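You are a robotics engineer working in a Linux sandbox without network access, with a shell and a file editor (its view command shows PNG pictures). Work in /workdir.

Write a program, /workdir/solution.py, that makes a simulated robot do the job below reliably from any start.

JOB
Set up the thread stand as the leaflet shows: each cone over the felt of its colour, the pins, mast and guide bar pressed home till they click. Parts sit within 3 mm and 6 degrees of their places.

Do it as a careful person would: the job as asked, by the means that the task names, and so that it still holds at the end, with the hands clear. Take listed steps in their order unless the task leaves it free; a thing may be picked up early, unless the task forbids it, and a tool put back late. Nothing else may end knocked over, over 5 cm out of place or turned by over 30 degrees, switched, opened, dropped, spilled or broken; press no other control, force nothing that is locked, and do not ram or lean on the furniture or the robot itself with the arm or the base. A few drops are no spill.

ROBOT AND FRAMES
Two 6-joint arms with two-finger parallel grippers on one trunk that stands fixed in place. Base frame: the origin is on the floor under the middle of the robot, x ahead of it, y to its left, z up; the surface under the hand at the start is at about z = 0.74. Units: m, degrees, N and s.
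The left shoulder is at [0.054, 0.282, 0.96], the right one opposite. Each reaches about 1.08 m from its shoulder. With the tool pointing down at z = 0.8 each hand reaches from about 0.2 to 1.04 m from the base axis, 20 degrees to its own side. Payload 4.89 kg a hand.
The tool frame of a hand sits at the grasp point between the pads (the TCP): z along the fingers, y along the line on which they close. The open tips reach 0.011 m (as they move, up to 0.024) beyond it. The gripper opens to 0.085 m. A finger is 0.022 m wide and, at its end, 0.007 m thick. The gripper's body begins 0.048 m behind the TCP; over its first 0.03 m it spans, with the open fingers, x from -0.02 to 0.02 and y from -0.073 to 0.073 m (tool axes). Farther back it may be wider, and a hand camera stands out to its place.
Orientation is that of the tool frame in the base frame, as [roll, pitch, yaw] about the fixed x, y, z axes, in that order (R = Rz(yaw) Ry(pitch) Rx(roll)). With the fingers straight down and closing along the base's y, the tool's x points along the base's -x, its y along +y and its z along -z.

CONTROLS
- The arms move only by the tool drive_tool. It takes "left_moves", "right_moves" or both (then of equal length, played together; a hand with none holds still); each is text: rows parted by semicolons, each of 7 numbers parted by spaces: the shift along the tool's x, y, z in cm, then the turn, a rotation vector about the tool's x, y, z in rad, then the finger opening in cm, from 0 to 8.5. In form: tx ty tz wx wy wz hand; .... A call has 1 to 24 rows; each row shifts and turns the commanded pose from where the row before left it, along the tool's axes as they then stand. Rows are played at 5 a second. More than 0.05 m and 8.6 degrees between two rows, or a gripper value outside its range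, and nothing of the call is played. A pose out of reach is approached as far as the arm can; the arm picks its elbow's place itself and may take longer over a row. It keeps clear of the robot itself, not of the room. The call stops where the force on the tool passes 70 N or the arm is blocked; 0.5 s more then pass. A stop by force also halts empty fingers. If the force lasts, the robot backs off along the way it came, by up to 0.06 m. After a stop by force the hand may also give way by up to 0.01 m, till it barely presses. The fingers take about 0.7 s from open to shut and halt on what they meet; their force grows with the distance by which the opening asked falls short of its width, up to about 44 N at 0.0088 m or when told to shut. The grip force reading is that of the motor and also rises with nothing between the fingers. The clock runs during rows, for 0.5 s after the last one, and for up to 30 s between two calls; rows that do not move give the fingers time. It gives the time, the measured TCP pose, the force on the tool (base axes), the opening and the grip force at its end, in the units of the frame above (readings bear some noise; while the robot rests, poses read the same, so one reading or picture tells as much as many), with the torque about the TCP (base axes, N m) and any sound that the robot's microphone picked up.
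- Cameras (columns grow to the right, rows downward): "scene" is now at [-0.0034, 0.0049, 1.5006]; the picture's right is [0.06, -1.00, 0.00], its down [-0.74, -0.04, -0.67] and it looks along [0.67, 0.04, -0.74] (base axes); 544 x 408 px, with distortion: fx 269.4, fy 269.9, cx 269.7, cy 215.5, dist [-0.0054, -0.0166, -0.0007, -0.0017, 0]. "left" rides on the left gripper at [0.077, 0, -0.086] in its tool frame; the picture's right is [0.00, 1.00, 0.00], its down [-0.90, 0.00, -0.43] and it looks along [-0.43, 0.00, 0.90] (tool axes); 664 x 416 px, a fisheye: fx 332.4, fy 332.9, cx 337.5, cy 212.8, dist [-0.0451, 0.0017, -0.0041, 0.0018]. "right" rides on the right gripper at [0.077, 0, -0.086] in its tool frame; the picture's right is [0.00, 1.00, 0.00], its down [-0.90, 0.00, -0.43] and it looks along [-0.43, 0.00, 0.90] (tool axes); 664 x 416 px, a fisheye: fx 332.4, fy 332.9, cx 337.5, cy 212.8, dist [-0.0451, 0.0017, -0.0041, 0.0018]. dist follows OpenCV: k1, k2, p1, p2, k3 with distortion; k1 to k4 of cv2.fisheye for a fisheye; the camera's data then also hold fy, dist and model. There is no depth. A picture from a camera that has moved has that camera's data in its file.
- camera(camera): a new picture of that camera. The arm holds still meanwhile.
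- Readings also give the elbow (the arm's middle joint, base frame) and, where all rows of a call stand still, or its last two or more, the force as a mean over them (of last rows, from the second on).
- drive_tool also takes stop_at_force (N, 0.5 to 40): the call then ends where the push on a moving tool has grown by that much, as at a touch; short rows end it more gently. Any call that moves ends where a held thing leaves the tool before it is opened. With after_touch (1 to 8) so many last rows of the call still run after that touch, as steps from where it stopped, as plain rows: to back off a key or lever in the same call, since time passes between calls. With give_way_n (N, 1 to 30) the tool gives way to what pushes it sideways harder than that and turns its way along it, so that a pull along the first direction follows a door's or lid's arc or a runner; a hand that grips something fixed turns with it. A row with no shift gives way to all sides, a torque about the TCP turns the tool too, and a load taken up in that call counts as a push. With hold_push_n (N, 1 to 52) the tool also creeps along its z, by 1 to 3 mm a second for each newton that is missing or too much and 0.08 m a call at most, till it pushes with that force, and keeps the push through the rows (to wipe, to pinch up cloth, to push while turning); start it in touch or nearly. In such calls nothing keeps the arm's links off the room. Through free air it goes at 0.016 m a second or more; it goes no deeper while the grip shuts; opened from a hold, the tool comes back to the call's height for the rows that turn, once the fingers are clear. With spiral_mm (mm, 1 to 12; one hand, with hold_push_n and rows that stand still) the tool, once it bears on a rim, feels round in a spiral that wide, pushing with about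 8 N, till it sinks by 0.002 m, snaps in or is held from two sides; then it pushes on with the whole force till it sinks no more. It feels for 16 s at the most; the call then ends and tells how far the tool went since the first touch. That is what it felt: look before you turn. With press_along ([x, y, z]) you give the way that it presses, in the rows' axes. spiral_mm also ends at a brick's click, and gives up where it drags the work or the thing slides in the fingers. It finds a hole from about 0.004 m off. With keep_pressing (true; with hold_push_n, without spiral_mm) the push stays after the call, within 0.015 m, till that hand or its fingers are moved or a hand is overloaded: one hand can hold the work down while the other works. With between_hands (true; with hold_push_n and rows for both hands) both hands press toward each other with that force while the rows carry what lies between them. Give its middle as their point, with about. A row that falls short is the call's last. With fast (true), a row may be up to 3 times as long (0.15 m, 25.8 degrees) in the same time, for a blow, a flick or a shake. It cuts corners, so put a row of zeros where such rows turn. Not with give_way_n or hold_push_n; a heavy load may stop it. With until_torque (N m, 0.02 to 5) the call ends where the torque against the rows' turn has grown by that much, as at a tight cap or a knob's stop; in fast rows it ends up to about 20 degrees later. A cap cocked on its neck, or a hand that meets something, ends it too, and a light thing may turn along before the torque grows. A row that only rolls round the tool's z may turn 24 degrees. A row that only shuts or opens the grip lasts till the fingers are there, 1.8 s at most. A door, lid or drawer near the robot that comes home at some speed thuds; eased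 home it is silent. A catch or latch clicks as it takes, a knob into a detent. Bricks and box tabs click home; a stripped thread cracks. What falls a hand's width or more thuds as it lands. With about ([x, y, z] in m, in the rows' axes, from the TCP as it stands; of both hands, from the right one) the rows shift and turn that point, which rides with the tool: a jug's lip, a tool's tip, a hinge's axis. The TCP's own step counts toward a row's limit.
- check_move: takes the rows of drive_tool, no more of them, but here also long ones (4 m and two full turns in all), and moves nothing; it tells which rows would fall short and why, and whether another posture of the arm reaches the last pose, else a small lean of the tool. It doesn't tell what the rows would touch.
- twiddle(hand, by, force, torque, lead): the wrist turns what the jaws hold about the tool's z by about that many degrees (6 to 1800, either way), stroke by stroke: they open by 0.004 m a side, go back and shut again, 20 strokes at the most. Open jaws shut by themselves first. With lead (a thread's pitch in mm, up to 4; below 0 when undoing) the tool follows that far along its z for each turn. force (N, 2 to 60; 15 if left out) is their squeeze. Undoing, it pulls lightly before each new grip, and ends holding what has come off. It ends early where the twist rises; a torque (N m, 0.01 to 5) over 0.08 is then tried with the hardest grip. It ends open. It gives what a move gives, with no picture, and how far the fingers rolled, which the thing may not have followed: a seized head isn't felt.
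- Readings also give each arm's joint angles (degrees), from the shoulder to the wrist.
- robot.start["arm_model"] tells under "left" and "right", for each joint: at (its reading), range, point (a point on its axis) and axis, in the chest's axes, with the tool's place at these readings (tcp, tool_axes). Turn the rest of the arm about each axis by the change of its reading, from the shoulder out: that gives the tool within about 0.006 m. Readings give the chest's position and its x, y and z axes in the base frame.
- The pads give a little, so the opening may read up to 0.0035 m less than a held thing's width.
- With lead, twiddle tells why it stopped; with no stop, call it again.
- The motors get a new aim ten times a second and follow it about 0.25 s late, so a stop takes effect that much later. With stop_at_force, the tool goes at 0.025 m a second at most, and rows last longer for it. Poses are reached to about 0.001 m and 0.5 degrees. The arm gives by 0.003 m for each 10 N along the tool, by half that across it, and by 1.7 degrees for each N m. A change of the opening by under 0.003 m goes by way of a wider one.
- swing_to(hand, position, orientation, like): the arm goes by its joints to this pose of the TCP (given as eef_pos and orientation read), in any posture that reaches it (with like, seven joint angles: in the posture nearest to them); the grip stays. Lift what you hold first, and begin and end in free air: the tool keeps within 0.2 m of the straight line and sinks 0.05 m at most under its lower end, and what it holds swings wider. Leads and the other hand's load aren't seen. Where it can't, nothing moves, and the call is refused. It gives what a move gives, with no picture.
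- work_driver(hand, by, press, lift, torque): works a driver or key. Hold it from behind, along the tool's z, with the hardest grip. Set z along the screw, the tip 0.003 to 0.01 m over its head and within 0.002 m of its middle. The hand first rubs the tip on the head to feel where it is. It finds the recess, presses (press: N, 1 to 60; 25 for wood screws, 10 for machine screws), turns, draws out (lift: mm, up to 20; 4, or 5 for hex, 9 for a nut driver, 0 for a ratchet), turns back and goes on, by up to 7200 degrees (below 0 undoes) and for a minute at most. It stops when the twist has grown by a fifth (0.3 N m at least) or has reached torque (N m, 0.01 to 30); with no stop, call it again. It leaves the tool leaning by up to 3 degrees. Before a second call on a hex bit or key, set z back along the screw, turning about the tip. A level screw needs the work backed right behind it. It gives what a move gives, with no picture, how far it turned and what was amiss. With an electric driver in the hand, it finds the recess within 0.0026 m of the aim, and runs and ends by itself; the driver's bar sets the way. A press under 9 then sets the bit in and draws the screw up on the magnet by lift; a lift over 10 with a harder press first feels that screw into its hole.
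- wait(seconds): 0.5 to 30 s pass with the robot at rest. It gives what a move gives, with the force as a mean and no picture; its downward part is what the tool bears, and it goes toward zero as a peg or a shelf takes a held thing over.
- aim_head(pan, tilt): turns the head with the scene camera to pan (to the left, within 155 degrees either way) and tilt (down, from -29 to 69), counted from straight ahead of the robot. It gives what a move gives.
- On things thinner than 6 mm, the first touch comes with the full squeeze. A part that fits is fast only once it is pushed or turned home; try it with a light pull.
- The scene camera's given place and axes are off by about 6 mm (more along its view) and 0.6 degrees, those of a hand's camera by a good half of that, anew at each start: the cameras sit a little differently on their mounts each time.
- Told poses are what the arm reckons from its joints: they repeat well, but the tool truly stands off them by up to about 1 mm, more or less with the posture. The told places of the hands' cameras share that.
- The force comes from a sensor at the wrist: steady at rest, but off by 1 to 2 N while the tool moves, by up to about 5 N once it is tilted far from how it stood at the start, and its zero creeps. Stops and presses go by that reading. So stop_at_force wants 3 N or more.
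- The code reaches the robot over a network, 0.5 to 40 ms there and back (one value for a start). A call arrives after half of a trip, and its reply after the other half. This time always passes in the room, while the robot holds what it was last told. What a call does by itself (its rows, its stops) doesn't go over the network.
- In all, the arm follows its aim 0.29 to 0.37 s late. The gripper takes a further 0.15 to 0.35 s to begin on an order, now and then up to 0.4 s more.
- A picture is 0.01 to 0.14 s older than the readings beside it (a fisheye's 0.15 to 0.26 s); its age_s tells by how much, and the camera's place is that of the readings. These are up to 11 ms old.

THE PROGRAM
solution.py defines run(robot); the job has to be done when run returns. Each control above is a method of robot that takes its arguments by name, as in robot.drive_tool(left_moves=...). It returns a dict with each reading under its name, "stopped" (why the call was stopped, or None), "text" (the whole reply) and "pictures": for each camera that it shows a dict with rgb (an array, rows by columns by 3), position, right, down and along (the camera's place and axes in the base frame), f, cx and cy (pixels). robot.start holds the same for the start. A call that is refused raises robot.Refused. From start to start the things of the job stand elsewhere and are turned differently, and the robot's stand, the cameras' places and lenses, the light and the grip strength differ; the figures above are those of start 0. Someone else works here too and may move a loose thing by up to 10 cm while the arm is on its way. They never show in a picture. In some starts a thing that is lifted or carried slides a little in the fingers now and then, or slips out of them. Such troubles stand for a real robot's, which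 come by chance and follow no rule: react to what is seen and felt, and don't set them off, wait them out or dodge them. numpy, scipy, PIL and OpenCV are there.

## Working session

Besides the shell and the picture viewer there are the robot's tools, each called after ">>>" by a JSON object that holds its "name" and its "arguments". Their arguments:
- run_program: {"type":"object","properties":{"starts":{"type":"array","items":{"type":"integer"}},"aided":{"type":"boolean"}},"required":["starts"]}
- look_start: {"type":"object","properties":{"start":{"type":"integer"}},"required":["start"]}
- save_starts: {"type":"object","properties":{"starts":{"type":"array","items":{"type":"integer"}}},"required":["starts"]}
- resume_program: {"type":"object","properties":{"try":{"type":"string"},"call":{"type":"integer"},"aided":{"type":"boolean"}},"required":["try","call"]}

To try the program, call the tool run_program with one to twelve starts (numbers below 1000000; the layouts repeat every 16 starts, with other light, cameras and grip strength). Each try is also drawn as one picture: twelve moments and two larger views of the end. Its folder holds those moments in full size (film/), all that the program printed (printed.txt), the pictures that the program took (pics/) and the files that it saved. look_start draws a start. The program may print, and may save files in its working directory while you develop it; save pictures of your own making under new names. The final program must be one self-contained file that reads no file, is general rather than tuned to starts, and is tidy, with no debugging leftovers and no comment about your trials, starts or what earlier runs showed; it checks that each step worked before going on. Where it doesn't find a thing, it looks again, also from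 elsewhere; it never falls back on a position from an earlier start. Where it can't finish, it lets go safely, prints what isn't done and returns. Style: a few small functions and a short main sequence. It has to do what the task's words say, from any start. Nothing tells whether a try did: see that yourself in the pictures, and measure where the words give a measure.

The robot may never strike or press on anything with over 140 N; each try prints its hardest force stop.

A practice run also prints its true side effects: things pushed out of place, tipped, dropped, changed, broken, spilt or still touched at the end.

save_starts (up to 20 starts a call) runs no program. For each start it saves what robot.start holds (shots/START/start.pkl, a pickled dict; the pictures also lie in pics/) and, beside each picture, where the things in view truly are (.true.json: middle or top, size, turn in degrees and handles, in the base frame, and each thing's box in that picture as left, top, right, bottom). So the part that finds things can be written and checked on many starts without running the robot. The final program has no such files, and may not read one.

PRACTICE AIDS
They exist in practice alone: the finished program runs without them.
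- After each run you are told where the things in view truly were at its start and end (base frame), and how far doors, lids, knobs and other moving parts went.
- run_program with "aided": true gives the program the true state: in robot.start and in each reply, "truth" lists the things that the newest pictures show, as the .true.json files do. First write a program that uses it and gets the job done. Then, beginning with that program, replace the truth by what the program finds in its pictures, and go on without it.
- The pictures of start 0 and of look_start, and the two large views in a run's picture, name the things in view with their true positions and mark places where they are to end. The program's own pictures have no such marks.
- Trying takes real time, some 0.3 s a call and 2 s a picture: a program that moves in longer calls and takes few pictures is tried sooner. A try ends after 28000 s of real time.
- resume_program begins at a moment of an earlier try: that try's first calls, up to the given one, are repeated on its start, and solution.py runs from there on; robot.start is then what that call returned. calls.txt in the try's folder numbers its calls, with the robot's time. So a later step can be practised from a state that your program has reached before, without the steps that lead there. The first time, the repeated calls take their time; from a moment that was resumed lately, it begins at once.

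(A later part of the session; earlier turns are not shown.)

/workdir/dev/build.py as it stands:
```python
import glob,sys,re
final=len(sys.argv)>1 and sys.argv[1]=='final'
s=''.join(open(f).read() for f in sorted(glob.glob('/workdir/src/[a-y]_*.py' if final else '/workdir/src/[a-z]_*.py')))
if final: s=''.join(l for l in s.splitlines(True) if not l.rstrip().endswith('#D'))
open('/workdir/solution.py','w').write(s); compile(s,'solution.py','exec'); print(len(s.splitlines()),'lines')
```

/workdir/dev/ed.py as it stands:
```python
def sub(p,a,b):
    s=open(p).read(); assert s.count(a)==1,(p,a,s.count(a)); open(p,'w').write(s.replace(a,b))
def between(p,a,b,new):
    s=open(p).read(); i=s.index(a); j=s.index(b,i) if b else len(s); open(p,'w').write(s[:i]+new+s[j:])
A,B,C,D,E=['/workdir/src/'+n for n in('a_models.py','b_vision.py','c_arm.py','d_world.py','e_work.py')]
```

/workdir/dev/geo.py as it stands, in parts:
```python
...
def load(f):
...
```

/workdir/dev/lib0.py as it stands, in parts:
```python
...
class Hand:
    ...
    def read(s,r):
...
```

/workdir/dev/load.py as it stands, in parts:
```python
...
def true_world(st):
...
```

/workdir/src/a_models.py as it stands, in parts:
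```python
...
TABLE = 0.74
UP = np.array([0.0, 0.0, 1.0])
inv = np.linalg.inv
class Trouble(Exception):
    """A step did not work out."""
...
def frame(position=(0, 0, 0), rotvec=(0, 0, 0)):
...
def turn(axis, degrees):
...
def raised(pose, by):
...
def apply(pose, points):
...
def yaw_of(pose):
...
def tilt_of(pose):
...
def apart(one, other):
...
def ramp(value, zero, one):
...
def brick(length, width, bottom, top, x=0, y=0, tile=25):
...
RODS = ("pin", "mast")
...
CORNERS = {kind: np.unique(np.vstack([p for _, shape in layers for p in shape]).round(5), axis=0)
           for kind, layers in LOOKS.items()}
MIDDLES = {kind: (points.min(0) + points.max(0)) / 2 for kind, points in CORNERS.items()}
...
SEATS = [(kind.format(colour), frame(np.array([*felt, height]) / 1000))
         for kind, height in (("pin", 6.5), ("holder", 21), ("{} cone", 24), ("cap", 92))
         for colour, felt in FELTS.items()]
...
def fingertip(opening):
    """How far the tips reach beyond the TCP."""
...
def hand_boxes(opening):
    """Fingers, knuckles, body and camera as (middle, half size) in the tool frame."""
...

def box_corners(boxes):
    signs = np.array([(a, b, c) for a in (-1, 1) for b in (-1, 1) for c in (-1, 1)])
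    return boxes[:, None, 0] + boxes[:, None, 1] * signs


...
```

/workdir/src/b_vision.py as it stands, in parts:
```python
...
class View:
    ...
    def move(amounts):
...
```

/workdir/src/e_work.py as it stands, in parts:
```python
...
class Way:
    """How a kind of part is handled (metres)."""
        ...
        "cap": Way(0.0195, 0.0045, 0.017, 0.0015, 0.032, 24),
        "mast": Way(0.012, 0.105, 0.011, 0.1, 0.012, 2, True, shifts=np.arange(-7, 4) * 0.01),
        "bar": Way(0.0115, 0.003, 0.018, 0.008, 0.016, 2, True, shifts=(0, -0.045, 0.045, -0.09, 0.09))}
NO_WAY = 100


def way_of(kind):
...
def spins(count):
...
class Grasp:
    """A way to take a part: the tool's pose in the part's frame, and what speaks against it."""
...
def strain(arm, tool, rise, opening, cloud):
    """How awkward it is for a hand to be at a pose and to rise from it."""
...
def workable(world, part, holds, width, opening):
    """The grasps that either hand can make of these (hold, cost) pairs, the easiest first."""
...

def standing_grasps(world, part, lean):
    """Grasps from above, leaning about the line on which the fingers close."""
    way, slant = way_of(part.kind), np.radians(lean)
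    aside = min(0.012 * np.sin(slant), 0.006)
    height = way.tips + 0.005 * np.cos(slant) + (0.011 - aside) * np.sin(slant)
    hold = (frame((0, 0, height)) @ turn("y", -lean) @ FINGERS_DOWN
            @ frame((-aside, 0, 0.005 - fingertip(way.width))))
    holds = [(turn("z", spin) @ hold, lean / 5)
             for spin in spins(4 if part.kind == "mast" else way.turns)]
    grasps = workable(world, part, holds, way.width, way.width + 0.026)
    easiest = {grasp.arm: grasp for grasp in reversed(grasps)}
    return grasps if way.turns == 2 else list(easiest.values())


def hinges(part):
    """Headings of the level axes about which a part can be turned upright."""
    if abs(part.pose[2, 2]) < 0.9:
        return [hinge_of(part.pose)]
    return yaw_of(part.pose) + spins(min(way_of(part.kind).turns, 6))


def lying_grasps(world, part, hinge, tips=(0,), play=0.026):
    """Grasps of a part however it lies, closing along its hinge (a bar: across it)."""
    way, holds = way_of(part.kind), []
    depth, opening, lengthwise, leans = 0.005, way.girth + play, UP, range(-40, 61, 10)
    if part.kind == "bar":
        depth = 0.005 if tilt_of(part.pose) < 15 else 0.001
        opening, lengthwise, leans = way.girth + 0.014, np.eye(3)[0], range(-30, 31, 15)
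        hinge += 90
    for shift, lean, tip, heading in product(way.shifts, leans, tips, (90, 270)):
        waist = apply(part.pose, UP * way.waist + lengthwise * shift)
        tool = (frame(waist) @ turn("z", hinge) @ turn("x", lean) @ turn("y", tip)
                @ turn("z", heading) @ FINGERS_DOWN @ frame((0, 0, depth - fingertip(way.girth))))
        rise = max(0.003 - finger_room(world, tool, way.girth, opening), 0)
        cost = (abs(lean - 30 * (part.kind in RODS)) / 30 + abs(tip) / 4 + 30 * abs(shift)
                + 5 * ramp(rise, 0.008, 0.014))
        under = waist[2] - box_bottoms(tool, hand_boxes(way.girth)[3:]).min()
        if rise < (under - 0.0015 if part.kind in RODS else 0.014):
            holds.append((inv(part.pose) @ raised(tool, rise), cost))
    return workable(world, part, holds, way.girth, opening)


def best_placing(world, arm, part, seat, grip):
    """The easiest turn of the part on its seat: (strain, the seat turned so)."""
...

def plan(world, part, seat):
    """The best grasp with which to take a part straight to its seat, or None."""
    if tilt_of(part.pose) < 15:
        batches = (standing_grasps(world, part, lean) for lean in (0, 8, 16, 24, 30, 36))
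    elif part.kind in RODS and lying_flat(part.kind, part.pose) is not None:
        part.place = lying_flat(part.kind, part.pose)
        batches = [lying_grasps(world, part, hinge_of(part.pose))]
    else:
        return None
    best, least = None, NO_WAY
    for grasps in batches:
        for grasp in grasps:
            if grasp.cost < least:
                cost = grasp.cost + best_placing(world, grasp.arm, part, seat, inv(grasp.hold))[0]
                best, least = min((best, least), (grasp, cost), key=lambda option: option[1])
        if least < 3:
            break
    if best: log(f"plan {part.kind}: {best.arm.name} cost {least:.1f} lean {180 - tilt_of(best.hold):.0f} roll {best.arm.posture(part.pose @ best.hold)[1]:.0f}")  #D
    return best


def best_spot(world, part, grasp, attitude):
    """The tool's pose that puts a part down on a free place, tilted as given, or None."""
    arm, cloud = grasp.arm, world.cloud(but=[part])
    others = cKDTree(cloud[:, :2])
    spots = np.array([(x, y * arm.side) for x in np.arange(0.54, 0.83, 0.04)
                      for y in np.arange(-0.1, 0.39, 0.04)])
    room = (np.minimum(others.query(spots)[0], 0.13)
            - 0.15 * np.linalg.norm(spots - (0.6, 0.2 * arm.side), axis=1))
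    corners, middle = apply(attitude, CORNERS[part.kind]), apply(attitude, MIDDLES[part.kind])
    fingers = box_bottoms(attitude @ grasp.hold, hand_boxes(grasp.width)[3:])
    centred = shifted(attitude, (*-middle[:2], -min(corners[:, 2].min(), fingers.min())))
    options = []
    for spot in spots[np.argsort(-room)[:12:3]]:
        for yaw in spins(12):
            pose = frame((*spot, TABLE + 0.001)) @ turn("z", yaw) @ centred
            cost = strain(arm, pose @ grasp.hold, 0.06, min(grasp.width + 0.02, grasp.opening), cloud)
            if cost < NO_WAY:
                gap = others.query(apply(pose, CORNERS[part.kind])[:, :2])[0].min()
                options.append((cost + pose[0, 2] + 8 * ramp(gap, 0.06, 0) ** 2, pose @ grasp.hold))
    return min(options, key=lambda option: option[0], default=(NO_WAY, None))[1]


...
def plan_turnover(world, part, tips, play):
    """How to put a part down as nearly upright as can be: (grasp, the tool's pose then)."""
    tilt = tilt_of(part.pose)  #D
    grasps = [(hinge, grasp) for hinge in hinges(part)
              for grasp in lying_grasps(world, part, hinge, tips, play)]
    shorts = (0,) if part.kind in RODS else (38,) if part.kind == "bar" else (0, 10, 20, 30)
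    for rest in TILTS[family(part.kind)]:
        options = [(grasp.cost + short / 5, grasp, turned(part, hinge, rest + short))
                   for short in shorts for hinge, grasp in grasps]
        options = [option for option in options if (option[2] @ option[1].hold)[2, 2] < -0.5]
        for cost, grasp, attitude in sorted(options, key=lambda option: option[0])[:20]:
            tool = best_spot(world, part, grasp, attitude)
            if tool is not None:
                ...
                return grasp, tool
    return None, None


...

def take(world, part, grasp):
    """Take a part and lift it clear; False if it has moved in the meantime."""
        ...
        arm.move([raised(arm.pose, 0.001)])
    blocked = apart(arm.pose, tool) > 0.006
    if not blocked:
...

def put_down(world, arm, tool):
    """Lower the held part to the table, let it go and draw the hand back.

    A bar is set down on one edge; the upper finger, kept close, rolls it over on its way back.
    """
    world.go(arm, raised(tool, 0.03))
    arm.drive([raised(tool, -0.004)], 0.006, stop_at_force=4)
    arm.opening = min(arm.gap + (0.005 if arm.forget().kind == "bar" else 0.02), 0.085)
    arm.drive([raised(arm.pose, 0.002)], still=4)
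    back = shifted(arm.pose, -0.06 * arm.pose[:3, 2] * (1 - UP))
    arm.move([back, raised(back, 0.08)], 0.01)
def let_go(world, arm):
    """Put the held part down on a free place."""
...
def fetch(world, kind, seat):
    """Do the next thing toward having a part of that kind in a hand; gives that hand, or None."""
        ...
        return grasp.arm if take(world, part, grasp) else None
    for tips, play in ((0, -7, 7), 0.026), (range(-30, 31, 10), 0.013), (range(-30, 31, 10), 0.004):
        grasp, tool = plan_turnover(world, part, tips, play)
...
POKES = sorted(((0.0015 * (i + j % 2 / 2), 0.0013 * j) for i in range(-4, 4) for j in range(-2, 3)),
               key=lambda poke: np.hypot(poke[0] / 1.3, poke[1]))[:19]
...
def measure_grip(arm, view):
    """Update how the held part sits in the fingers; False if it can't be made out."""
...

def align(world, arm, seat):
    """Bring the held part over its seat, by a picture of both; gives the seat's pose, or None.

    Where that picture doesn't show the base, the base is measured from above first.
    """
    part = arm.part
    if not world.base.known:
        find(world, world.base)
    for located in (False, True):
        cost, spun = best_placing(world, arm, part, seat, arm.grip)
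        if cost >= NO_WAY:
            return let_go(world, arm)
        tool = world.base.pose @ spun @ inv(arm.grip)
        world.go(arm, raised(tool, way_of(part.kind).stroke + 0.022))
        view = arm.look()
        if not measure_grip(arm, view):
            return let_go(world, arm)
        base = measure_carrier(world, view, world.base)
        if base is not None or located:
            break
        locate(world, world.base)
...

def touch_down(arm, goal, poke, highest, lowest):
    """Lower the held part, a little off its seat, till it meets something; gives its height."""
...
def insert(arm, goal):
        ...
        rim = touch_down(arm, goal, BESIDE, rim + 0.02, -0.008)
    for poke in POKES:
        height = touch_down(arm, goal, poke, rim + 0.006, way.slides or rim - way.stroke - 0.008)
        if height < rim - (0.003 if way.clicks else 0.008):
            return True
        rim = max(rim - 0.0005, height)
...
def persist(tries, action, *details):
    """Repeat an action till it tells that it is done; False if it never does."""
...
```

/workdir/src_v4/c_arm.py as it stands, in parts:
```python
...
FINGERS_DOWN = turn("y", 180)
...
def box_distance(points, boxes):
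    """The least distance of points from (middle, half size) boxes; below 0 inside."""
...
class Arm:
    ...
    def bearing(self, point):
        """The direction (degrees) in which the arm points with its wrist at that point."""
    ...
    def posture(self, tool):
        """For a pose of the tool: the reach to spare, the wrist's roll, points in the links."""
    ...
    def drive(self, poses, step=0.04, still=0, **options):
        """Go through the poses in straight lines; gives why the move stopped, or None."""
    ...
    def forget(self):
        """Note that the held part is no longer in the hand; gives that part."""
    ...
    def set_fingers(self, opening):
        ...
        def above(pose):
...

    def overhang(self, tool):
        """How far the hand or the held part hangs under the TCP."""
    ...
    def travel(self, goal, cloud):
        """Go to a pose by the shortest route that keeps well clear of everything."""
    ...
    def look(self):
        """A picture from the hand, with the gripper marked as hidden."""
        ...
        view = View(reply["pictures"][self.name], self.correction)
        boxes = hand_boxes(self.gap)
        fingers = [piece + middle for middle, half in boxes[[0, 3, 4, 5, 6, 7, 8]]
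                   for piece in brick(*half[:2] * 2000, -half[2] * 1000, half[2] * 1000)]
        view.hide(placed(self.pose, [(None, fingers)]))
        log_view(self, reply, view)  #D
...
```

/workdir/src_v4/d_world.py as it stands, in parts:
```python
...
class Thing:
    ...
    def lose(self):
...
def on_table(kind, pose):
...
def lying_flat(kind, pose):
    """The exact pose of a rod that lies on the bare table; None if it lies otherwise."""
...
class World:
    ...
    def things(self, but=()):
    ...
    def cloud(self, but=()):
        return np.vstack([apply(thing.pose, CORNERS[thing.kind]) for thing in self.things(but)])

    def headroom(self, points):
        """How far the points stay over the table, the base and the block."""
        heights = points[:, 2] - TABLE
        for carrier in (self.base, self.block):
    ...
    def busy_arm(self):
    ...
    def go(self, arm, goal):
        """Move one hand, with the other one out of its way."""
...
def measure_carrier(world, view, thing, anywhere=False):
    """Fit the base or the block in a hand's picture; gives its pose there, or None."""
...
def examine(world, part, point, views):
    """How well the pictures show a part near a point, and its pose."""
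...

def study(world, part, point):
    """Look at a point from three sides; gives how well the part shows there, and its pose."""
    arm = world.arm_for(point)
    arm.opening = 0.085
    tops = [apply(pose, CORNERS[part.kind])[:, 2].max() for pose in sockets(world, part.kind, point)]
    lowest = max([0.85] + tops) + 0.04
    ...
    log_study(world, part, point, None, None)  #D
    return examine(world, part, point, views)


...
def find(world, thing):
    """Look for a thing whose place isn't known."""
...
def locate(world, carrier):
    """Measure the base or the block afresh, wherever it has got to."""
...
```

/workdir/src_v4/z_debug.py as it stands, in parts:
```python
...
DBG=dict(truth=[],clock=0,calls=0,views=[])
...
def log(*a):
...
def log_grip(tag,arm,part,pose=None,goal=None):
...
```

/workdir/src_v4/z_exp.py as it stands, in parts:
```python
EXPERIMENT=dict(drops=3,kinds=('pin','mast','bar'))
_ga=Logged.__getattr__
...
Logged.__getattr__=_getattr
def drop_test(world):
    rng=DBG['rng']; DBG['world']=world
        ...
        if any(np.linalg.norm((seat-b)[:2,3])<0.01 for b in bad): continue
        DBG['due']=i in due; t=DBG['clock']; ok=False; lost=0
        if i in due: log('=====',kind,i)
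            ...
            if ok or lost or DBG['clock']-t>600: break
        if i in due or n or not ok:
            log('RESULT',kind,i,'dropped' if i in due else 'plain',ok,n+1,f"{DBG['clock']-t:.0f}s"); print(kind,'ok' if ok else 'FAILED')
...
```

View /workdir/o.png

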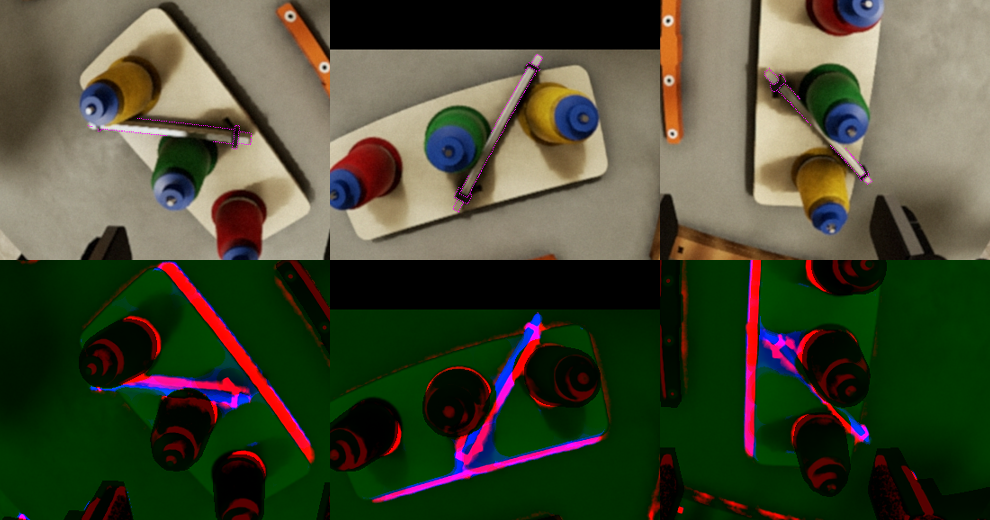

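```bash
cd /workdir && cp -r src src_v5 && grep -E 'plan bar|turnover bar|RESULT bar' runs/011_start50/log.txt | cut -c1-140; cat > /tmp/e5.py <<'EOF'
exec(open('/workdir/dev/ed.py').read())
# --- models
sub(A,'''def box_corners(boxes):''','''def box_pieces(boxes):
    return [piece + middle for middle, half in boxes
            for piece in brick(*half[:2] * 2000, -half[2] * 1000, half[2] * 1000)]


def box_corners(boxes):''')
sub(C,'''        boxes = hand_boxes(self.gap)
        fingers = [piece + middle for middle, half in boxes[[0, 3, 4, 5, 6, 7, 8]]
                   for piece in brick(*half[:2] * 2000, -half[2] * 1000, half[2] * 1000)]
''','''        fingers = box_pieces(hand_boxes(self.gap)[[0, 3, 4, 5, 6, 7, 8]])
''')
sub(C,'''    def overhang(self, tool):''','''    def cloud(self):
        """Points on the hand and on what it holds."""
        points = box_pieces(hand_boxes(self.gap))
        if self.part:
            points.append(apply(self.grip, CORNERS[self.part.kind]))
        return apply(self.pose, np.vstack(points))

    def overhang(self, tool):''')
sub(D,'''        return np.vstack([apply(thing.pose, CORNERS[thing.kind]) for thing in self.things(but)])
''','''        return np.vstack([apply(thing.pose, CORNERS[thing.kind]) for thing in self.things(but)])

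    def other(self, arm):
        return self.arms[arm is self.arms[0]]
''')
# --- grasps
sub(E,'''Way(0.012, 0.105, 0.011, 0.1, 0.012, 2, True, shifts=np.arange(-7, 4) * 0.01),''','''Way(0.012, 0.105, 0.011, 0.07, 0.012, 2, True, shifts=np.arange(-4, 7) * 0.01),''')
sub(E,'''shifts=(0, -0.045, 0.045, -0.09, 0.09))}''','''shifts=np.arange(-3, 4) * 0.03)}''')
between(E,'def standing_grasps(','def hinges(','''def top_holds(kind, lean, turns):
    """Holds from above, leaning about the line on which the fingers close."""
    way, slant = way_of(kind), np.radians(lean)
    aside = min(0.012 * np.sin(slant), 0.006)
    height = way.tips + 0.005 * np.cos(slant) + (0.011 - aside) * np.sin(slant)
    hold = (frame((0, 0, height)) @ turn("y", -lean) @ FINGERS_DOWN
            @ frame((-aside, 0, 0.005 - fingertip(way.width))))
    return [turn("z", spin) @ hold for spin in spins(4 if kind == "mast" else turns)]


def standing_grasps(world, part, lean):
    """Grasps of an upright part; of a round one, only the easiest for each hand."""
    way = way_of(part.kind)
    holds = [(hold, lean / 5) for hold in top_holds(part.kind, lean, way.turns)]
    grasps = workable(world, part, holds, way.width, way.width + 0.026)
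    easiest = {grasp.arm: grasp for grasp in reversed(grasps)}
    return grasps if way.turns == 2 else list(easiest.values())


''')
between(E,'''    way, holds = way_of(part.kind), []
    depth''','        rise = max(0.003','''    way, holds = way_of(part.kind), []
    opening, lengthwise = way.girth + play, UP
    if part.kind == "bar":
        hinge, lengthwise = hinge + 90, np.eye(3)[0]
    for shift, lean, tip, heading in product(way.shifts, range(-40, 61, 10), tips, (90, 270)):
        waist = apply(part.pose, UP * way.waist + lengthwise * shift)
        tool = (frame(waist) @ turn("z", hinge) @ turn("x", lean) @ turn("y", tip)
                @ turn("z", heading) @ FINGERS_DOWN @ frame((0, 0, 0.005 - fingertip(way.girth))))
''')
sub(E,'''        cost = (abs(lean - 30 * (part.kind in RODS)) / 30 + abs(tip) / 4 + 30 * abs(shift)
                + 5 * ramp(rise, 0.008, 0.014))
''','''        cost = abs(lean) / 30 + abs(tip) / 4 + 30 * abs(shift) + 5 * ramp(rise, 0.008, 0.014)
''')
sub(E,'''def hinges(part):
    """Headings of the level axes about which a part can be turned upright."""
    if abs(part.pose[2, 2]) < 0.9:
''','''def hinges(part):
    """Headings of the level axes about which a part can be turned upright."""
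    if part.kind == "bar":
        return [yaw_of(part.pose), yaw_of(part.pose) + 180]
    if abs(part.pose[2, 2]) < 0.9:
''')
sub(E,'''spins(min(way_of(part.kind).turns, 6))''','''spins(6)''')
between(E,'def plan(world','    if best: log(','''def plan(world, part, seat):
    """The best grasp with which to take an upright part straight to its seat, or None."""
    best, least = None, NO_WAY
    for lean in (0, 8, 16, 24, 30, 36) if tilt_of(part.pose) < 15 else ():
        for grasp in standing_grasps(world, part, lean):
            if grasp.cost < least:
                cost = grasp.cost + best_placing(world, grasp.arm, part, seat, inv(grasp.hold))[0]
                best, least = min((best, least), (grasp, cost), key=lambda option: option[1])
        if least < 3:
            break
''')
sub(E,'''def best_spot(''','''def meeting(part, give, receive, cloud):
    """Where a part passes between two hands that lean toward each other: (strain, its pose)."""
    one, other = give.hold[:3, 2], receive.hold[:3, 2]
    if not -0.6 < one @ other < 0.8:
        return NO_WAY, None
    left, up = (other - one) * give.arm.side, -(one + other)
    attitude = np.eye(4)
    attitude[:3, :3] = [axis / np.linalg.norm(axis) for axis in (np.cross(left, up), left, up)]
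    pose = frame(MEETING) @ attitude @ frame(-MIDDLES[part.kind])
    cost = sum(strain(grasp.arm, pose @ grasp.hold, 0.03, grasp.opening, cloud)
               for grasp in (give, receive))
    if cost < NO_WAY:
        points = apply(inv(receive.hold) @ give.hold, np.vstack(box_pieces(hand_boxes(give.opening))))
        gap = box_distance(points, hand_boxes(receive.opening))
        cost += 8 * ramp(gap, 0.025, 0) ** 2 + NO_WAY * (gap < 0.008)
    return cost + abs(give.hold[:3, 1] @ receive.hold[:3, 1]), pose


def plan_pass(world, part, seat):
    """How one hand can pick up a fallen part and pass it to the other, for a hold from above.

    Gives both grasps and the part's pose between the hands, or None.
    """
    if part.kind in RODS and lying_flat(part.kind, part.pose) is not None:
        part.place = lying_flat(part.kind, part.pose)
    elif part.kind != "bar":
        return None
    way, cloud = way_of(part.kind), world.cloud(but=[part])
    receives = [Grasp(arm, hold, way.width, way.width + 0.026,
                      lean / 5 + best_placing(world, arm, part, seat, inv(hold))[0])
                for arm in world.arms for lean in (0, 16, 30)
                for hold in top_holds(part.kind, lean, min(way.turns, 4))]
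    best, least = None, NO_WAY
    for give in lying_grasps(world, part, hinges(part)[0]):
        for receive in receives:
            if receive.arm is not give.arm and give.cost + receive.cost < least:
                cost, pose = meeting(part, give, receive, cloud)
                if give.cost + receive.cost + cost < least:
                    best, least = (give, receive, pose), give.cost + receive.cost + cost
    if best: log(f"pass {part.kind}: {best[0].arm.name} gives, cost {least:.1f} ({best[0].cost:.1f} {best[1].cost:.1f}) at {best[0].hold[:3, 3].round(3)} lean {180 - tilt_of(part.pose @ best[0].hold):.0f} / {180 - tilt_of(best[1].hold):.0f} meet {180 - tilt_of(best[2] @ best[0].hold):.0f} rolls {best[0].arm.posture(best[2] @ best[0].hold)[1]:.0f} {best[1].arm.posture(best[2] @ best[1].hold)[1]:.0f} cross {best[0].hold[:3, 1] @ best[1].hold[:3, 1]:.1f}")  #D
    return best


def best_spot(''')
sub(E,'NO_WAY = 100\n','NO_WAY = 100\nMEETING = (0.55, 0, 1.05)\n')
sub(E,'''(0,) if part.kind in RODS else (38,) if part.kind == "bar" else (0, 10, 20, 30)''','''(0,) if part.kind in RODS else (0, 10, 20, 30)''')
# --- taking
between(E,'''    blocked = apart(arm.pose, tool) > 0.006''','def put_down(','''    shut = close_on(arm, tool, part.kind, part.pose, grasp)
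    part.lose()
    if not shut:
        arm.drive([raised(arm.pose, rise)])
        raise Trouble(f"the fingers did not get the {part.kind}")
    arm.part = part
    log_grip("shut", arm, part)  #D
    arm.move([raised(arm.pose, 0.016)], 0.006)
    arm.move([raised(arm.pose, 0.02)], 0.02)
    return True


def hand_over(world, give, receive, pose):
    """Pass the held part to the other hand, in mid-air."""
    giver, taker, part = give.arm, receive.arm, give.arm.part
    world.go(giver, pose @ give.hold)
    tool, back = giver.pose @ inv(give.hold) @ receive.hold, frame((0, 0, -0.09))
    taker.opening = receive.opening
    taker.travel(tool @ back, np.vstack([world.cloud(), giver.cloud()]))
    taker.drive([tool], 0.008, stop_at_force=6)
    if close_on(taker, tool, part.kind, giver.pose @ giver.grip, receive):
        giver.part, taker.part = None, part
        log_grip("passed", taker, part)  #D
        giver.set_fingers(give.opening)
    empty, full = (giver, taker) if taker.part else (taker, giver)
    empty.move([empty.pose @ back], 0.015)
    empty.travel(empty.rest, np.vstack([world.cloud(), full.cloud()]))
    if giver.part:
        let_go(world, giver)
        raise Trouble(f"the {part.kind} did not pass to the other hand")


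''')
sub(E,'''def take(world, part, grasp):''','''def close_on(arm, tool, kind, pose, grasp):
    """Shut the hand on a part if it got to its place; False, and open, if the part isn't in it."""
    if apart(arm.pose, tool) > 0.006:
        return False
    arm.set_fingers(0)
    arm.grip = inv(arm.pose) @ pose
    if kind == "mast" and (abs(arm.grip[1, 0]) > 0.7) != (arm.gap > 0.01):
        arm.grip = arm.grip @ turn("z", 90)
        log("mast turned")  #D
    if abs(arm.gap - grasp.width) < 0.007:
        return True
    log("   gap", arm.gap)  #D
    arm.set_fingers(grasp.opening)
    return False


def take(world, part, grasp):''')
between(E,'def put_down(','    world.go(arm, raised(tool, 0.03))','''def put_down(world, arm, tool):
    """Lower the held part to the table, let it go and draw the hand back."""
''')
sub(E,'''    arm.opening = min(arm.gap + (0.005 if arm.forget().kind == "bar" else 0.02), 0.085)
''','''    arm.forget()
    arm.opening = min(arm.gap + 0.02, 0.085)
''')
sub(E,'''    for tips, play in (''','''    passing = plan_pass(world, part, seat)
    if passing:
        if take(world, part, passing[0]):
            hand_over(world, *passing)
        return world.busy_arm()
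    for tips, play in (''')
between(E,'def align(','def touch_down(','''def align(world, arm, seat):
    """Bring the held part over its seat, by a picture of both; gives the seat's pose, or None."""
    part = arm.part
    if not world.base.known:
        find(world, world.base)
    cost, spun = best_placing(world, arm, part, seat, arm.grip)
    if cost >= NO_WAY:
        return let_go(world, arm)
    world.go(arm, raised(world.base.pose @ spun @ inv(arm.grip), way_of(part.kind).stroke + 0.022))
    view = arm.look()
    if not measure_grip(arm, view):
        return let_go(world, arm)
    base = measure_carrier(world, view, world.base)
    if base is None:
        return locate(world, world.base)
    off = np.linalg.norm((arm.pose @ arm.grip - base @ spun)[:2, 3])
    return base @ spun if off < 0.008 else None


''')
sub(E,'''    for poke in POKES:
        height''','''    for poke in POKES:
        if "snap" in arm.heard:
            return True
        height''')
# --- a wider first search for rods
sub(D,'''def study(world, part, point):
    """Look at a point from three sides; gives how well the part shows there, and its pose."""''','''def study(world, part, point):
    """Look at a point from three sides; gives how well the part shows there, and its pose.

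    A rod may have rolled or bounced, so round where it was lost the search goes wider.
    """''')
sub(D,'''    return examine(world, part, point, views)
''','''    best = examine(world, part, point, views)
    for yaw in range(0, 360, 60) if part.kind in RODS and point is part.last else ():
        if best[0] < 0.85:
            aside = examine(world, part, point + 0.055 * turn("z", yaw)[:3, 0], views)
            best = max(best, aside, key=lambda find: find[0])
    return best
''')
EOF
python3 /tmp/e5.py
cat > dev/tp.py <<'E'
# hand-over planner on random lying parts
exec(open('/workdir/dev/load.py').read()); exec(open('/workdir/dev/cases.py').read())
rng=np.random.default_rng(int(sys.argv[1])); L=[]; log=lambda *a:L.append(str(a[0]))
for n in range(int(sys.argv[2])):
    st=int(rng.integers(16)); w=true_world(st); kind,tilt=[('pin',94.5),('mast',90.65),('bar',90),('bar',180)][n%4]
    done=[s for s in SEATS[:{'pin':1,'mast':12,'bar':13}[kind]]]
    for k,seat in done:
        p=next(p for p in w.parts if p.kind==k and not p.home); p.place,p.carrier,p.home=seat,w.base,True
    part=next(p for p in w.parts if p.kind==kind and not p.home); part.carrier=None; part.place=None; seat=SEATS[len(done)][1]
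    tree=cKDTree(w.cloud()[:,:2])
    while 1:
        part.place=on_table(kind,frame((rng.uniform(.45,.9),rng.uniform(-.35,.35),0))@turn('z',rng.uniform(0,360))@turn('x',tilt)@turn('z',90*(kind=='mast')*rng.integers(2)))
        if tree.query(apply(part.pose,CORNERS[kind])[:,:2])[0].min()>0.025: break
    L.clear(); t=time.time(); r=plan_pass(w,part,seat)
    print(st,tilt,part.pose[:2,3].round(2),L[0][5:] if r else 'NONE '+kind,'%.0fs'%(time.time()-t),flush=True)
E
export OMP_NUM_THREADS=1; (python3 dev/tp.py 0 12 > /tmp/a0 & python3 dev/tp.py 1 12 > /tmp/a1; wait); cat /tmp/a0 /tmp/a1 | tr -s ' ' | sort -k2,2
```

```text
[392 753s] turnover bar: left cost 10.0 tilt 0->0 leans 7 7 rolls -82 7 [0.74   0.3423 0.7699]
[411 786s] plan bar: left cost 1.6 lean 0 roll -59
[430 825s] RESULT bar 13 dropped True 2 72s
12 180 [0.47 0.02] bar: right gives, cost 8.2 (4.8 1.1) at [ 0.077 0. -0.008] lean 60 / 0 meet 60 rolls -84 76 cross -1.0 2s
14 180 [0.61 0.05] bar: right gives, cost 8.1 (4.2 1.6) at [ 0.077 -0. -0.008] lean 60 / 0 meet 60 rolls -84 76 cross -1.0 2s
2 180 [0.84 0.03] bar: right gives, cost 10.7 (3.8 4.4) at [-0.072 0. -0.012] lean 40 / 16 meet 62 rolls -81 -103 cross 1.0 1s
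5 180 [ 0.75 -0.18] bar: right gives, cost 8.1 (4.2 1.6) at [ 0.077 0. -0.008] lean 60 / 0 meet 60 rolls -84 76 cross -1.0 2s
6 180 [ 0.8 -0.06] bar: right gives, cost 8.5 (4.6 1.6) at [ 0.077 -0. -0.008] lean 60 / 0 meet 60 rolls -84 76 cross -1.0 2s
7 180 [ 0.79 -0.15] bar: right gives, cost 10.0 (3.2 4.3) at [ 0.048 0. -0.012] lean 40 / 16 meet 62 rolls -75 -103 cross 1.0 2s
0 90 [ 0.84 -0.33] bar: right gives, cost 4.5 (2.8 1.6) at [-0.063 0.02 0.008] lean 10 / 0 meet 45 rolls 13 -6 cross 0.0 1s
0 90 [0.5 0.09] bar: left gives, cost 3.9 (2.2 1.5) at [0.063 0.02 0.008] lean 10 / 0 meet 45 rolls -13 6 cross 0.0 2s
13 90 [ 0.88 -0.24] bar: right gives, cost 4.1 (1.9 1.6) at [0.06 0.019 0.008] lean 0 / 0 meet 45 rolls 18 -16 cross 0.0 1s
4 90 [0.73 0.19] bar: right gives, cost 3.5 (1.9 1.1) at [0.06 0.019 0.008] lean 0 / 0 meet 45 rolls 18 -16 cross 0.0 2s
8 90 [ 0.59 -0.01] bar: right gives, cost 4.8 (3.0 1.6) at [-0.063 0.02 0.008] lean 10 / 0 meet 45 rolls 13 -6 cross 0.0 3s
8 90 [0.6 0.2] bar: right gives, cost 5.0 (2.8 1.6) at [0.06 0.019 0.008] lean 0 / 0 meet 45 rolls 18 -16 cross 0.0 4s
10 90.65 [ 0.63 -0.26] mast: right gives, cost 1.4 (0.1 0.2) at [0.019 0. 0.07 ] lean 0 / 0 meet 45 rolls 105 -13 cross 0.0 2s
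10 90.65 [0.45 0.1 ] mast: left gives, cost 2.8 (0.1 0.2) at [0. 0.021 0.07 ] lean 0 / 0 meet 45 rolls -105 -77 cross 1.0 5s
14 90.65 [ 0.75 -0.21] mast: right gives, cost 3.3 (0.6 0.2) at [0. 0.021 0.07 ] lean 0 / 0 meet 45 rolls 105 77 cross 1.0 4s
14 90.65 [0.52 0.33] mast: left gives, cost 3.1 (0.7 0.2) at [0. 0.021 0.07 ] lean 0 / 0 meet 45 rolls 75 -77 cross -1.0 2s
2 90.65 [0.69 0.3 ] mast: left gives, cost 1.7 (0.2 0.5) at [0.019 0. 0.07 ] lean 0 / 0 meet 45 rolls -105 13 cross -0.0 4s
3 90.65 [ 0.7 -0.33] mast: right gives, cost 1.3 (0.0 0.2) at [0.019 0. 0.07 ] lean 0 / 0 meet 45 rolls 105 -13 cross 0.0 1s
1 94.5 [0.88 0.16] pin: left gives, cost 2.5 (0.9 0.7) at [0. 0.019 0.028] lean 0 / 0 meet 47 rolls -103 13 cross -0.0 3s
13 94.5 [ 0.57 -0.32] pin: right gives, cost 1.8 (0.9 0.2) at [0. 0.019 0.028] lean 0 / 0 meet 47 rolls -77 -13 cross -0.0 2s
5 94.5 [ 0.54 -0.29] pin: right gives, cost 2.1 (0.9 0.2) at [0. 0.019 0.028] lean 0 / 0 meet 47 rolls 103 -13 cross 0.0 2s
6 94.5 [ 0.46 -0.26] pin: right gives, cost 1.7 (0.6 0.1) at [-0. 0.019 0.028] lean 0 / 0 meet 47 rolls 103 -13 cross 0.0 2s
7 94.5 [ 0.88 -0.25] pin: right gives, cost 2.6 (0.9 0.7) at [0. 0.019 0.028] lean 0 / 0 meet 47 rolls 103 -13 cross 0.0 2s
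9 94.5 [ 0.54 -0.29] pin: left gives, cost 2.0 (0.4 0.6) at [0. 0.019 0.028] lean 0 / 0 meet 47 rolls -103 13 cross 0.0 2s
```

```bash
cd /workdir && python3 - <<'EOF'
exec(open('/workdir/dev/ed.py').read())
sub(E,'return cost + abs(give.hold','return cost + 2 * abs(give.hold')
Z='/workdir/src/z_exp.py'
sub(Z,"EXPERIMENT=dict(drops=3,kinds=('pin','mast','bar'))","EXPERIMENT=dict(drops=3,kinds=('pin','mast','bar'),quick=True)")
sub(Z,'''        DBG['due']=i in due; t''','''        if EXPERIMENT.get('quick') and i not in due: continue
        if EXPERIMENT.get('quick') and i==13:
            log('=====',kind,i); persist(3,tip_bar,world,seat); due.discard(13)
        DBG['due']=i in due; t''')
sub(Z,'''def drop_test(''','''def tip_bar(world,seat):
    arm=world.busy_arm() or fetch(world,'bar',seat)
    if not arm: return False
    others=cKDTree(world.cloud()[:,:2]); spots=np.array([(x,y*arm.side) for x in np.arange(.6,.8,.04) for y in np.arange(0,.36,.04)])
    spot=spots[np.argmax(others.query(spots)[0])]
    for z in np.arange(0.1,0.3,0.01):
        tool=frame((*spot,TABLE+z))@turn('z',arm.bearing(spot))@turn('y',-DBG['rng'].choice([70,88]))@turn('z',90)@FINGERS_DOWN
        if strain(arm,tool,0.03,0.06,world.cloud())<5: break
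    world.go(arm,tool); arm.forget(); arm.set_fingers(0.06); arm.move([arm.pose@frame((0,0,-0.06))]); arm.move([raised(arm.pose,0.1)]); log('DROP bar'); return True
def drop_test(''')
sub(Z,"if i in due or n or not ok:","if i in due or n or not ok or i==13:")
EOF
python3 dev/build.py
```

```text
1724 lines
```

>>> {"name": "run_program", "arguments": {"starts": [52,53,54,55,56,57], "aided": true}}

```text
start 52: the program ran to its end; ended at 982 s after 364 calls; force stops 0; side effects: none; picture: runs/012_start52/film.png
truly, at the start (base frame, m): thread stand base middle [0.665, -0.085, 0.749], turned 162.0 degrees; black cone holder middle [0.73, 0.073, 0.757], turned -66.0 degrees; yellow thread cone middle [0.813, 0.143, 0.774], turned 164.0 degrees; blue spool cap middle [0.93, -0.224, 0.747], turned 152.0 degrees; black cone holder middle [0.781, 0.353, 0.757], turned -166.0 degrees; green thread cone middle [0.883, -0.102, 0.774], turned -59.0 degrees; blue spool cap middle [0.845, -0.317, 0.747], turned 73.0 degrees; black cone holder middle [0.969, 0.175, 0.757], turned 175.0 degrees; red thread cone middle [0.716, -0.338, 0.774], turned -99.0 degrees; blue spool cap middle [0.693, -0.224, 0.747], turned 135.0 degrees; spool pin middle [0.687, 0.254, 0.804], turned -101.0 degrees; spool pin middle [0.741, 0.244, 0.804], turned -101.0 degrees; spool pin middle [0.795, 0.233, 0.804], turned -101.0 degrees; flat mast middle [0.859, 0.221, 0.832], turned -101.0 degrees; orange guide bar middle [0.885, 0.066, 0.748], turned -87.0 degrees; wooden pin block middle [0.775, 0.237, 0.752], turned -101.0 degrees
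truly, at the end (base frame, m): thread stand base middle [0.664, -0.085, 0.749], turned 162.0 degrees; black cone holder middle [0.73, 0.073, 0.757], turned -66.0 degrees; yellow thread cone middle [0.813, 0.143, 0.774], turned 164.0 degrees; blue spool cap middle [0.93, -0.224, 0.747], turned 152.0 degrees; black cone holder middle [0.781, 0.353, 0.757], turned -166.0 degrees; green thread cone middle [0.883, -0.102, 0.774], turned -59.0 degrees; blue spool cap middle [0.845, -0.317, 0.747], turned 73.0 degrees; black cone holder middle [0.969, 0.175, 0.757], turned 175.0 degrees; red thread cone middle [0.716, -0.338, 0.774], turned -99.0 degrees; blue spool cap middle [0.693, -0.224, 0.747], turned 135.0 degrees; spool pin middle [0.669, -0.071, 0.799], turned -93.0 degrees; spool pin middle [0.741, 0.244, 0.804], turned -101.0 degrees; spool pin middle [0.795, 0.233, 0.804], turned -101.0 degrees; flat mast middle [0.653, -0.121, 0.827], turned 162.0 degrees; orange guide bar middle [0.653, -0.121, 0.904], turned -18.0 degrees
pin ok
mast ok
bar ok

start 53: the program ran to its end; ended at 484 s after 207 calls; force stops 0; side effects: none; picture: runs/012_start53/film.png
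truly, at the start (base frame, m): thread stand base middle [0.46, 0.03, 0.749], turned 84.0 degrees; black cone holder middle [0.448, 0.221, 0.757], turned 96.0 degrees; yellow thread cone middle [0.636, -0.047, 0.774], turned 76.0 degrees; blue spool cap middle [0.664, 0.108, 0.747], turned -122.0 degrees; black cone holder middle [0.743, 0.119, 0.757], turned -98.0 degrees; green thread cone middle [0.769, -0.239, 0.774], turned -22.0 degrees; blue spool cap middle [0.833, -0.068, 0.747], turned 1.0 degrees; black cone holder middle [0.563, 0.348, 0.757], turned -22.0 degrees; red thread cone middle [0.452, -0.234, 0.774], turned 113.0 degrees; blue spool cap middle [0.81, -0.164, 0.747], turned 177.0 degrees; spool pin middle [0.584, 0.215, 0.804], turned -95.0 degrees; spool pin middle [0.638, 0.21, 0.804], turned -95.0 degrees; spool pin middle [0.693, 0.206, 0.804], turned -95.0 degrees; flat mast middle [0.758, 0.2, 0.832], turned -95.0 degrees; orange guide bar middle [0.717, 0.321, 0.748], turned 158.0 degrees; wooden pin block middle [0.673, 0.207, 0.752], turned -95.0 degrees
truly, at the end (base frame, m): thread stand base middle [0.46, 0.03, 0.749], turned 84.0 degrees; black cone holder middle [0.448, 0.221, 0.757], turned 96.0 degrees; yellow thread cone middle [0.636, -0.047, 0.774], turned 76.0 degrees; blue spool cap middle [0.664, 0.108, 0.747], turned -122.0 degrees; black cone holder middle [0.743, 0.119, 0.757], turned -98.0 degrees; green thread cone middle [0.769, -0.239, 0.774], turned -22.0 degrees; blue spool cap middle [0.833, -0.068, 0.747], turned 1.0 degrees; black cone holder middle [0.563, 0.348, 0.757], turned -22.0 degrees; red thread cone middle [0.452, -0.234, 0.774], turned 113.0 degrees; blue spool cap middle [0.81, -0.164, 0.747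], turned 177.0 degrees; spool pin middle [0.465, -0.059, 0.798], turned 8.0 degrees; spool pin middle [0.638, 0.21, 0.804], turned -95.0 degrees; spool pin middle [0.693, 0.205, 0.804], turned -95.0 degrees; flat mast middle [0.423, 0.034, 0.827], turned -96.0 degrees; orange guide bar middle [0.423, 0.034, 0.904], turned 84.0 degrees
pin ok
mast ok
bar ok

start 54: the program ran to its end; ended at 634 s after 278 calls; force stops 0; side effects: none; picture: runs/012_start54/film.png
truly, at the start (base frame, m): thread stand base middle [0.68, 0.128, 0.749], turned -87.0 degrees; black cone holder middle [0.526, 0.143, 0.757], turned -36.0 degrees; yellow thread cone middle [0.949, -0.167, 0.774], turned 126.0 degrees; blue spool cap middle [0.875, -0.043, 0.747], turned -176.0 degrees; black cone holder middle [0.419, 0.266, 0.757], turned 62.0 degrees; green thread cone middle [0.792, -0.122, 0.774], turned -105.0 degrees; blue spool cap middle [0.639, -0.068, 0.747], turned -29.0 degrees; black cone holder middle [0.567, 0.34, 0.757], turned 84.0 degrees; red thread cone middle [0.478, -0.001, 0.774], turned 62.0 degrees; blue spool cap middle [0.671, -0.165, 0.747], turned -104.0 degrees; spool pin middle [0.655, 0.321, 0.804], turned -80.0 degrees; spool pin middle [0.709, 0.33, 0.804], turned -80.0 degrees; spool pin middle [0.763, 0.339, 0.804], turned -80.0 degrees; flat mast middle [0.827, 0.35, 0.832], turned -80.0 degrees; orange guide bar middle [0.813, 0.073, 0.748], turned 80.0 degrees; wooden pin block middle [0.743, 0.336, 0.752], turned -80.0 degrees
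truly, at the end (base frame, m): thread stand base middle [0.68, 0.127, 0.749], turned -87.0 degrees; black cone holder middle [0.526, 0.143, 0.757], turned -36.0 degrees; yellow thread cone middle [0.949, -0.167, 0.774], turned 126.0 degrees; blue spool cap middle [0.875, -0.043, 0.747], turned -176.0 degrees; black cone holder middle [0.419, 0.266, 0.757], turned 62.0 degrees; green thread cone middle [0.792, -0.122, 0.774], turned -105.0 degrees; blue spool cap middle [0.639, -0.068, 0.747], turned -29.0 degrees; black cone holder middle [0.567, 0.34, 0.757], turned 84.0 degrees; red thread cone middle [0.478, -0.001, 0.774], turned 62.0 degrees; blue spool cap middle [0.671, -0.165, 0.747], turned -104.0 degrees; spool pin middle [0.666, 0.127, 0.798], turned -12.0 degrees; spool pin middle [0.709, 0.33, 0.804], turned -80.0 degrees; spool pin middle [0.763, 0.339, 0.804], turned -80.0 degrees; flat mast middle [0.718, 0.13, 0.827], turned -87.0 degrees; orange guide bar middle [0.718, 0.13, 0.904], turned -87.0 degrees
pin ok
mast ok
bar ok

start 55: the program ran to its end; ended at 608 s after 267 calls; force stops 0; side effects: none; picture: runs/012_start55/film.png
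truly, at the start (base frame, m): thread stand base middle [0.565, 0.025, 0.749], turned 151.0 degrees; black cone holder middle [0.854, 0.368, 0.757], turned -113.0 degrees; yellow thread cone middle [0.684, -0.31, 0.774], turned 47.0 degrees; blue spool cap middle [0.722, -0.217, 0.747], turned 0.0 degrees; black cone holder middle [0.747, 0.3, 0.757], turned -170.0 degrees; green thread cone middle [0.787, -0.113, 0.774], turned 91.0 degrees; blue spool cap middle [0.911, -0.143, 0.747], turned -108.0 degrees; black cone holder middle [1.044, 0.221, 0.757], turned 154.0 degrees; red thread cone middle [0.602, -0.189, 0.774], turned 149.0 degrees; blue spool cap middle [0.884, -0.063, 0.747], turned 140.0 degrees; spool pin middle [0.643, 0.21, 0.804], turned -88.0 degrees; spool pin middle [0.698, 0.212, 0.804], turned -88.0 degrees; spool pin middle [0.753, 0.214, 0.804], turned -88.0 degrees; flat mast middle [0.818, 0.216, 0.832], turned -88.0 degrees; orange guide bar middle [0.797, 0.057, 0.748], turned 86.0 degrees; wooden pin block middle [0.733, 0.213, 0.752], turned -88.0 degrees
truly, at the end (base frame, m): thread stand base middle [0.565, 0.025, 0.749], turned 151.0 degrees; black cone holder middle [0.854, 0.368, 0.757], turned -113.0 degrees; yellow thread cone middle [0.684, -0.31, 0.774], turned 47.0 degrees; blue spool cap middle [0.722, -0.217, 0.747], turned 0.0 degrees; black cone holder middle [0.747, 0.3, 0.757], turned -170.0 degrees; green thread cone middle [0.787, -0.113, 0.774], turned 91.0 degrees; blue spool cap middle [0.911, -0.143, 0.747], turned -108.0 degrees; black cone holder middle [1.044, 0.221, 0.757], turned 154.0 degrees; red thread cone middle [0.602, -0.189, 0.774], turned 149.0 degrees; blue spool cap middle [0.882,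 -0.067, 0.747], turned 142.0 degrees; spool pin middle [0.495, 0.08, 0.799], turned -133.0 degrees; spool pin middle [0.698, 0.212, 0.804], turned -88.0 degrees; spool pin middle [0.753, 0.214, 0.804], turned -88.0 degrees; flat mast middle [0.547, -0.008, 0.827], turned 150.0 degrees; orange guide bar middle [0.547, -0.008, 0.904], turned -29.0 degrees
pin ok
mast ok
bar ok

start 56: the program ran to its end; ended at 857 s after 263 calls; force stops 0; side effects: none; picture: runs/012_start56/film.png
truly, at the start (base frame, m): thread stand base middle [0.747, 0.078, 0.749], turned -89.0 degrees; black cone holder middle [0.517, 0.284, 0.757], turned -2.0 degrees; yellow thread cone middle [0.712, -0.124, 0.774], turned -99.0 degrees; blue spool cap middle [0.806, -0.217, 0.747], turned -65.0 degrees; black cone holder middle [0.815, 0.427, 0.757], turned 178.0 degrees; green thread cone middle [0.904, 0.198, 0.774], turned 108.0 degrees; blue spool cap middle [0.534, -0.003, 0.747], turned 93.0 degrees; black cone holder middle [0.589, 0.27, 0.757], turned -114.0 degrees; red thread cone middle [0.547, 0.105, 0.774], turned -26.0 degrees; blue spool cap middle [0.647, -0.009, 0.747], turned -90.0 degrees; spool pin middle [0.73, 0.351, 0.804], turned -106.0 degrees; spool pin middle [0.783, 0.336, 0.804], turned -106.0 degrees; spool pin middle [0.836, 0.32, 0.804], turned -106.0 degrees; flat mast middle [0.898, 0.302, 0.832], turned -106.0 degrees; orange guide bar middle [0.892, 0.044, 0.748], turned 91.0 degrees; wooden pin block middle [0.816, 0.326, 0.752], turned -106.0 degrees
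truly, at the end (base frame, m): thread stand base middle [0.747, 0.078, 0.749], turned -89.0 degrees; black cone holder middle [0.517, 0.284, 0.757], turned -2.0 degrees; yellow thread cone middle [0.712, -0.124, 0.774], turned -99.0 degrees; blue spool cap middle [0.806, -0.217, 0.747], turned -65.0 degrees; black cone holder middle [0.815, 0.427, 0.757], turned 178.0 degrees; green thread cone middle [0.904, 0.198, 0.774], turned 108.0 degrees; blue spool cap middle [0.534, -0.003, 0.747], turned 93.0 degrees; black cone holder middle [0.589, 0.27, 0.757], turned -114.0 degrees; red thread cone middle [0.547, 0.105, 0.774], turned -26.0 degrees; blue spool cap middle [0.647, -0.009, 0.747], turned -90.0 degrees; spool pin middle [0.733, 0.078, 0.799], turned 106.0 degrees; spool pin middle [0.783, 0.335, 0.804], turned -106.0 degrees; spool pin middle [0.836, 0.32, 0.804], turned -106.0 degrees; flat mast middle [0.812, 0.143, 0.746], turned 2.0 degrees; orange guide bar middle [0.892, 0.044, 0.748], turned 91.0 degrees
pin ok
mast FAILED

start 57: the program ran to its end; ended at 636 s after 240 calls; force stops 0; side effects: none; picture: runs/012_start57/film.png
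truly, at the start (base frame, m): thread stand base middle [0.674, -0.135, 0.749], turned 175.0 degrees; black cone holder middle [0.667, 0.101, 0.757], turned -93.0 degrees; yellow thread cone middle [0.854, -0.451, 0.774], turned -126.0 degrees; blue spool cap middle [0.587, -0.287, 0.747], turned 23.0 degrees; black cone holder middle [0.897, 0.31, 0.757], turned 138.0 degrees; green thread cone middle [0.694, -0.259, 0.774], turned 7.0 degrees; blue spool cap middle [0.964, -0.205, 0.747], turned -13.0 degrees; black cone holder middle [0.774, 0.279, 0.757], turned 158.0 degrees; red thread cone middle [0.807, -0.355, 0.774], turned 53.0 degrees; blue spool cap middle [0.709, -0.383, 0.747], turned 19.0 degrees; spool pin middle [0.756, 0.162, 0.804], turned -120.0 degrees; spool pin middle [0.804, 0.134, 0.804], turned -120.0 degrees; spool pin middle [0.851, 0.107, 0.804], turned -120.0 degrees; flat mast middle [0.908, 0.074, 0.832], turned -120.0 degrees; orange guide bar middle [0.878, -0.123, 0.748], turned -92.0 degrees; wooden pin block middle [0.834, 0.117, 0.752], turned -120.0 degrees
truly, at the end (base frame, m): thread stand base middle [0.674, -0.135, 0.749], turned 175.0 degrees; black cone holder middle [0.667, 0.101, 0.757], turned -93.0 degrees; yellow thread cone middle [0.854, -0.451, 0.774], turned -126.0 degrees; blue spool cap middle [0.587, -0.287, 0.747], turned 23.0 degrees; black cone holder middle [0.897, 0.31, 0.757], turned 138.0 degrees; green thread cone middle [0.694, -0.259, 0.774], turned 7.0 degrees; blue spool cap middle [0.964, -0.205, 0.747], turned -13.0 degrees; black cone holder middle [0.774, 0.279, 0.757], turned 158.0 degrees; red thread cone middle [0.807, -0.355, 0.774], turned 53.0 degrees; blue spool cap middle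 [0.709, -0.383, 0.747], turned 19.0 degrees; spool pin middle [0.763, -0.13, 0.799], turned -170.0 degrees; spool pin middle [0.804, 0.134, 0.804], turned -120.0 degrees; spool pin middle [0.851, 0.107, 0.804], turned -120.0 degrees; flat mast middle [0.671, -0.173, 0.827], turned -5.0 degrees; orange guide bar middle [0.671, -0.173, 0.904], turned 175.0 degrees
pin ok
mast ok
bar ok
```

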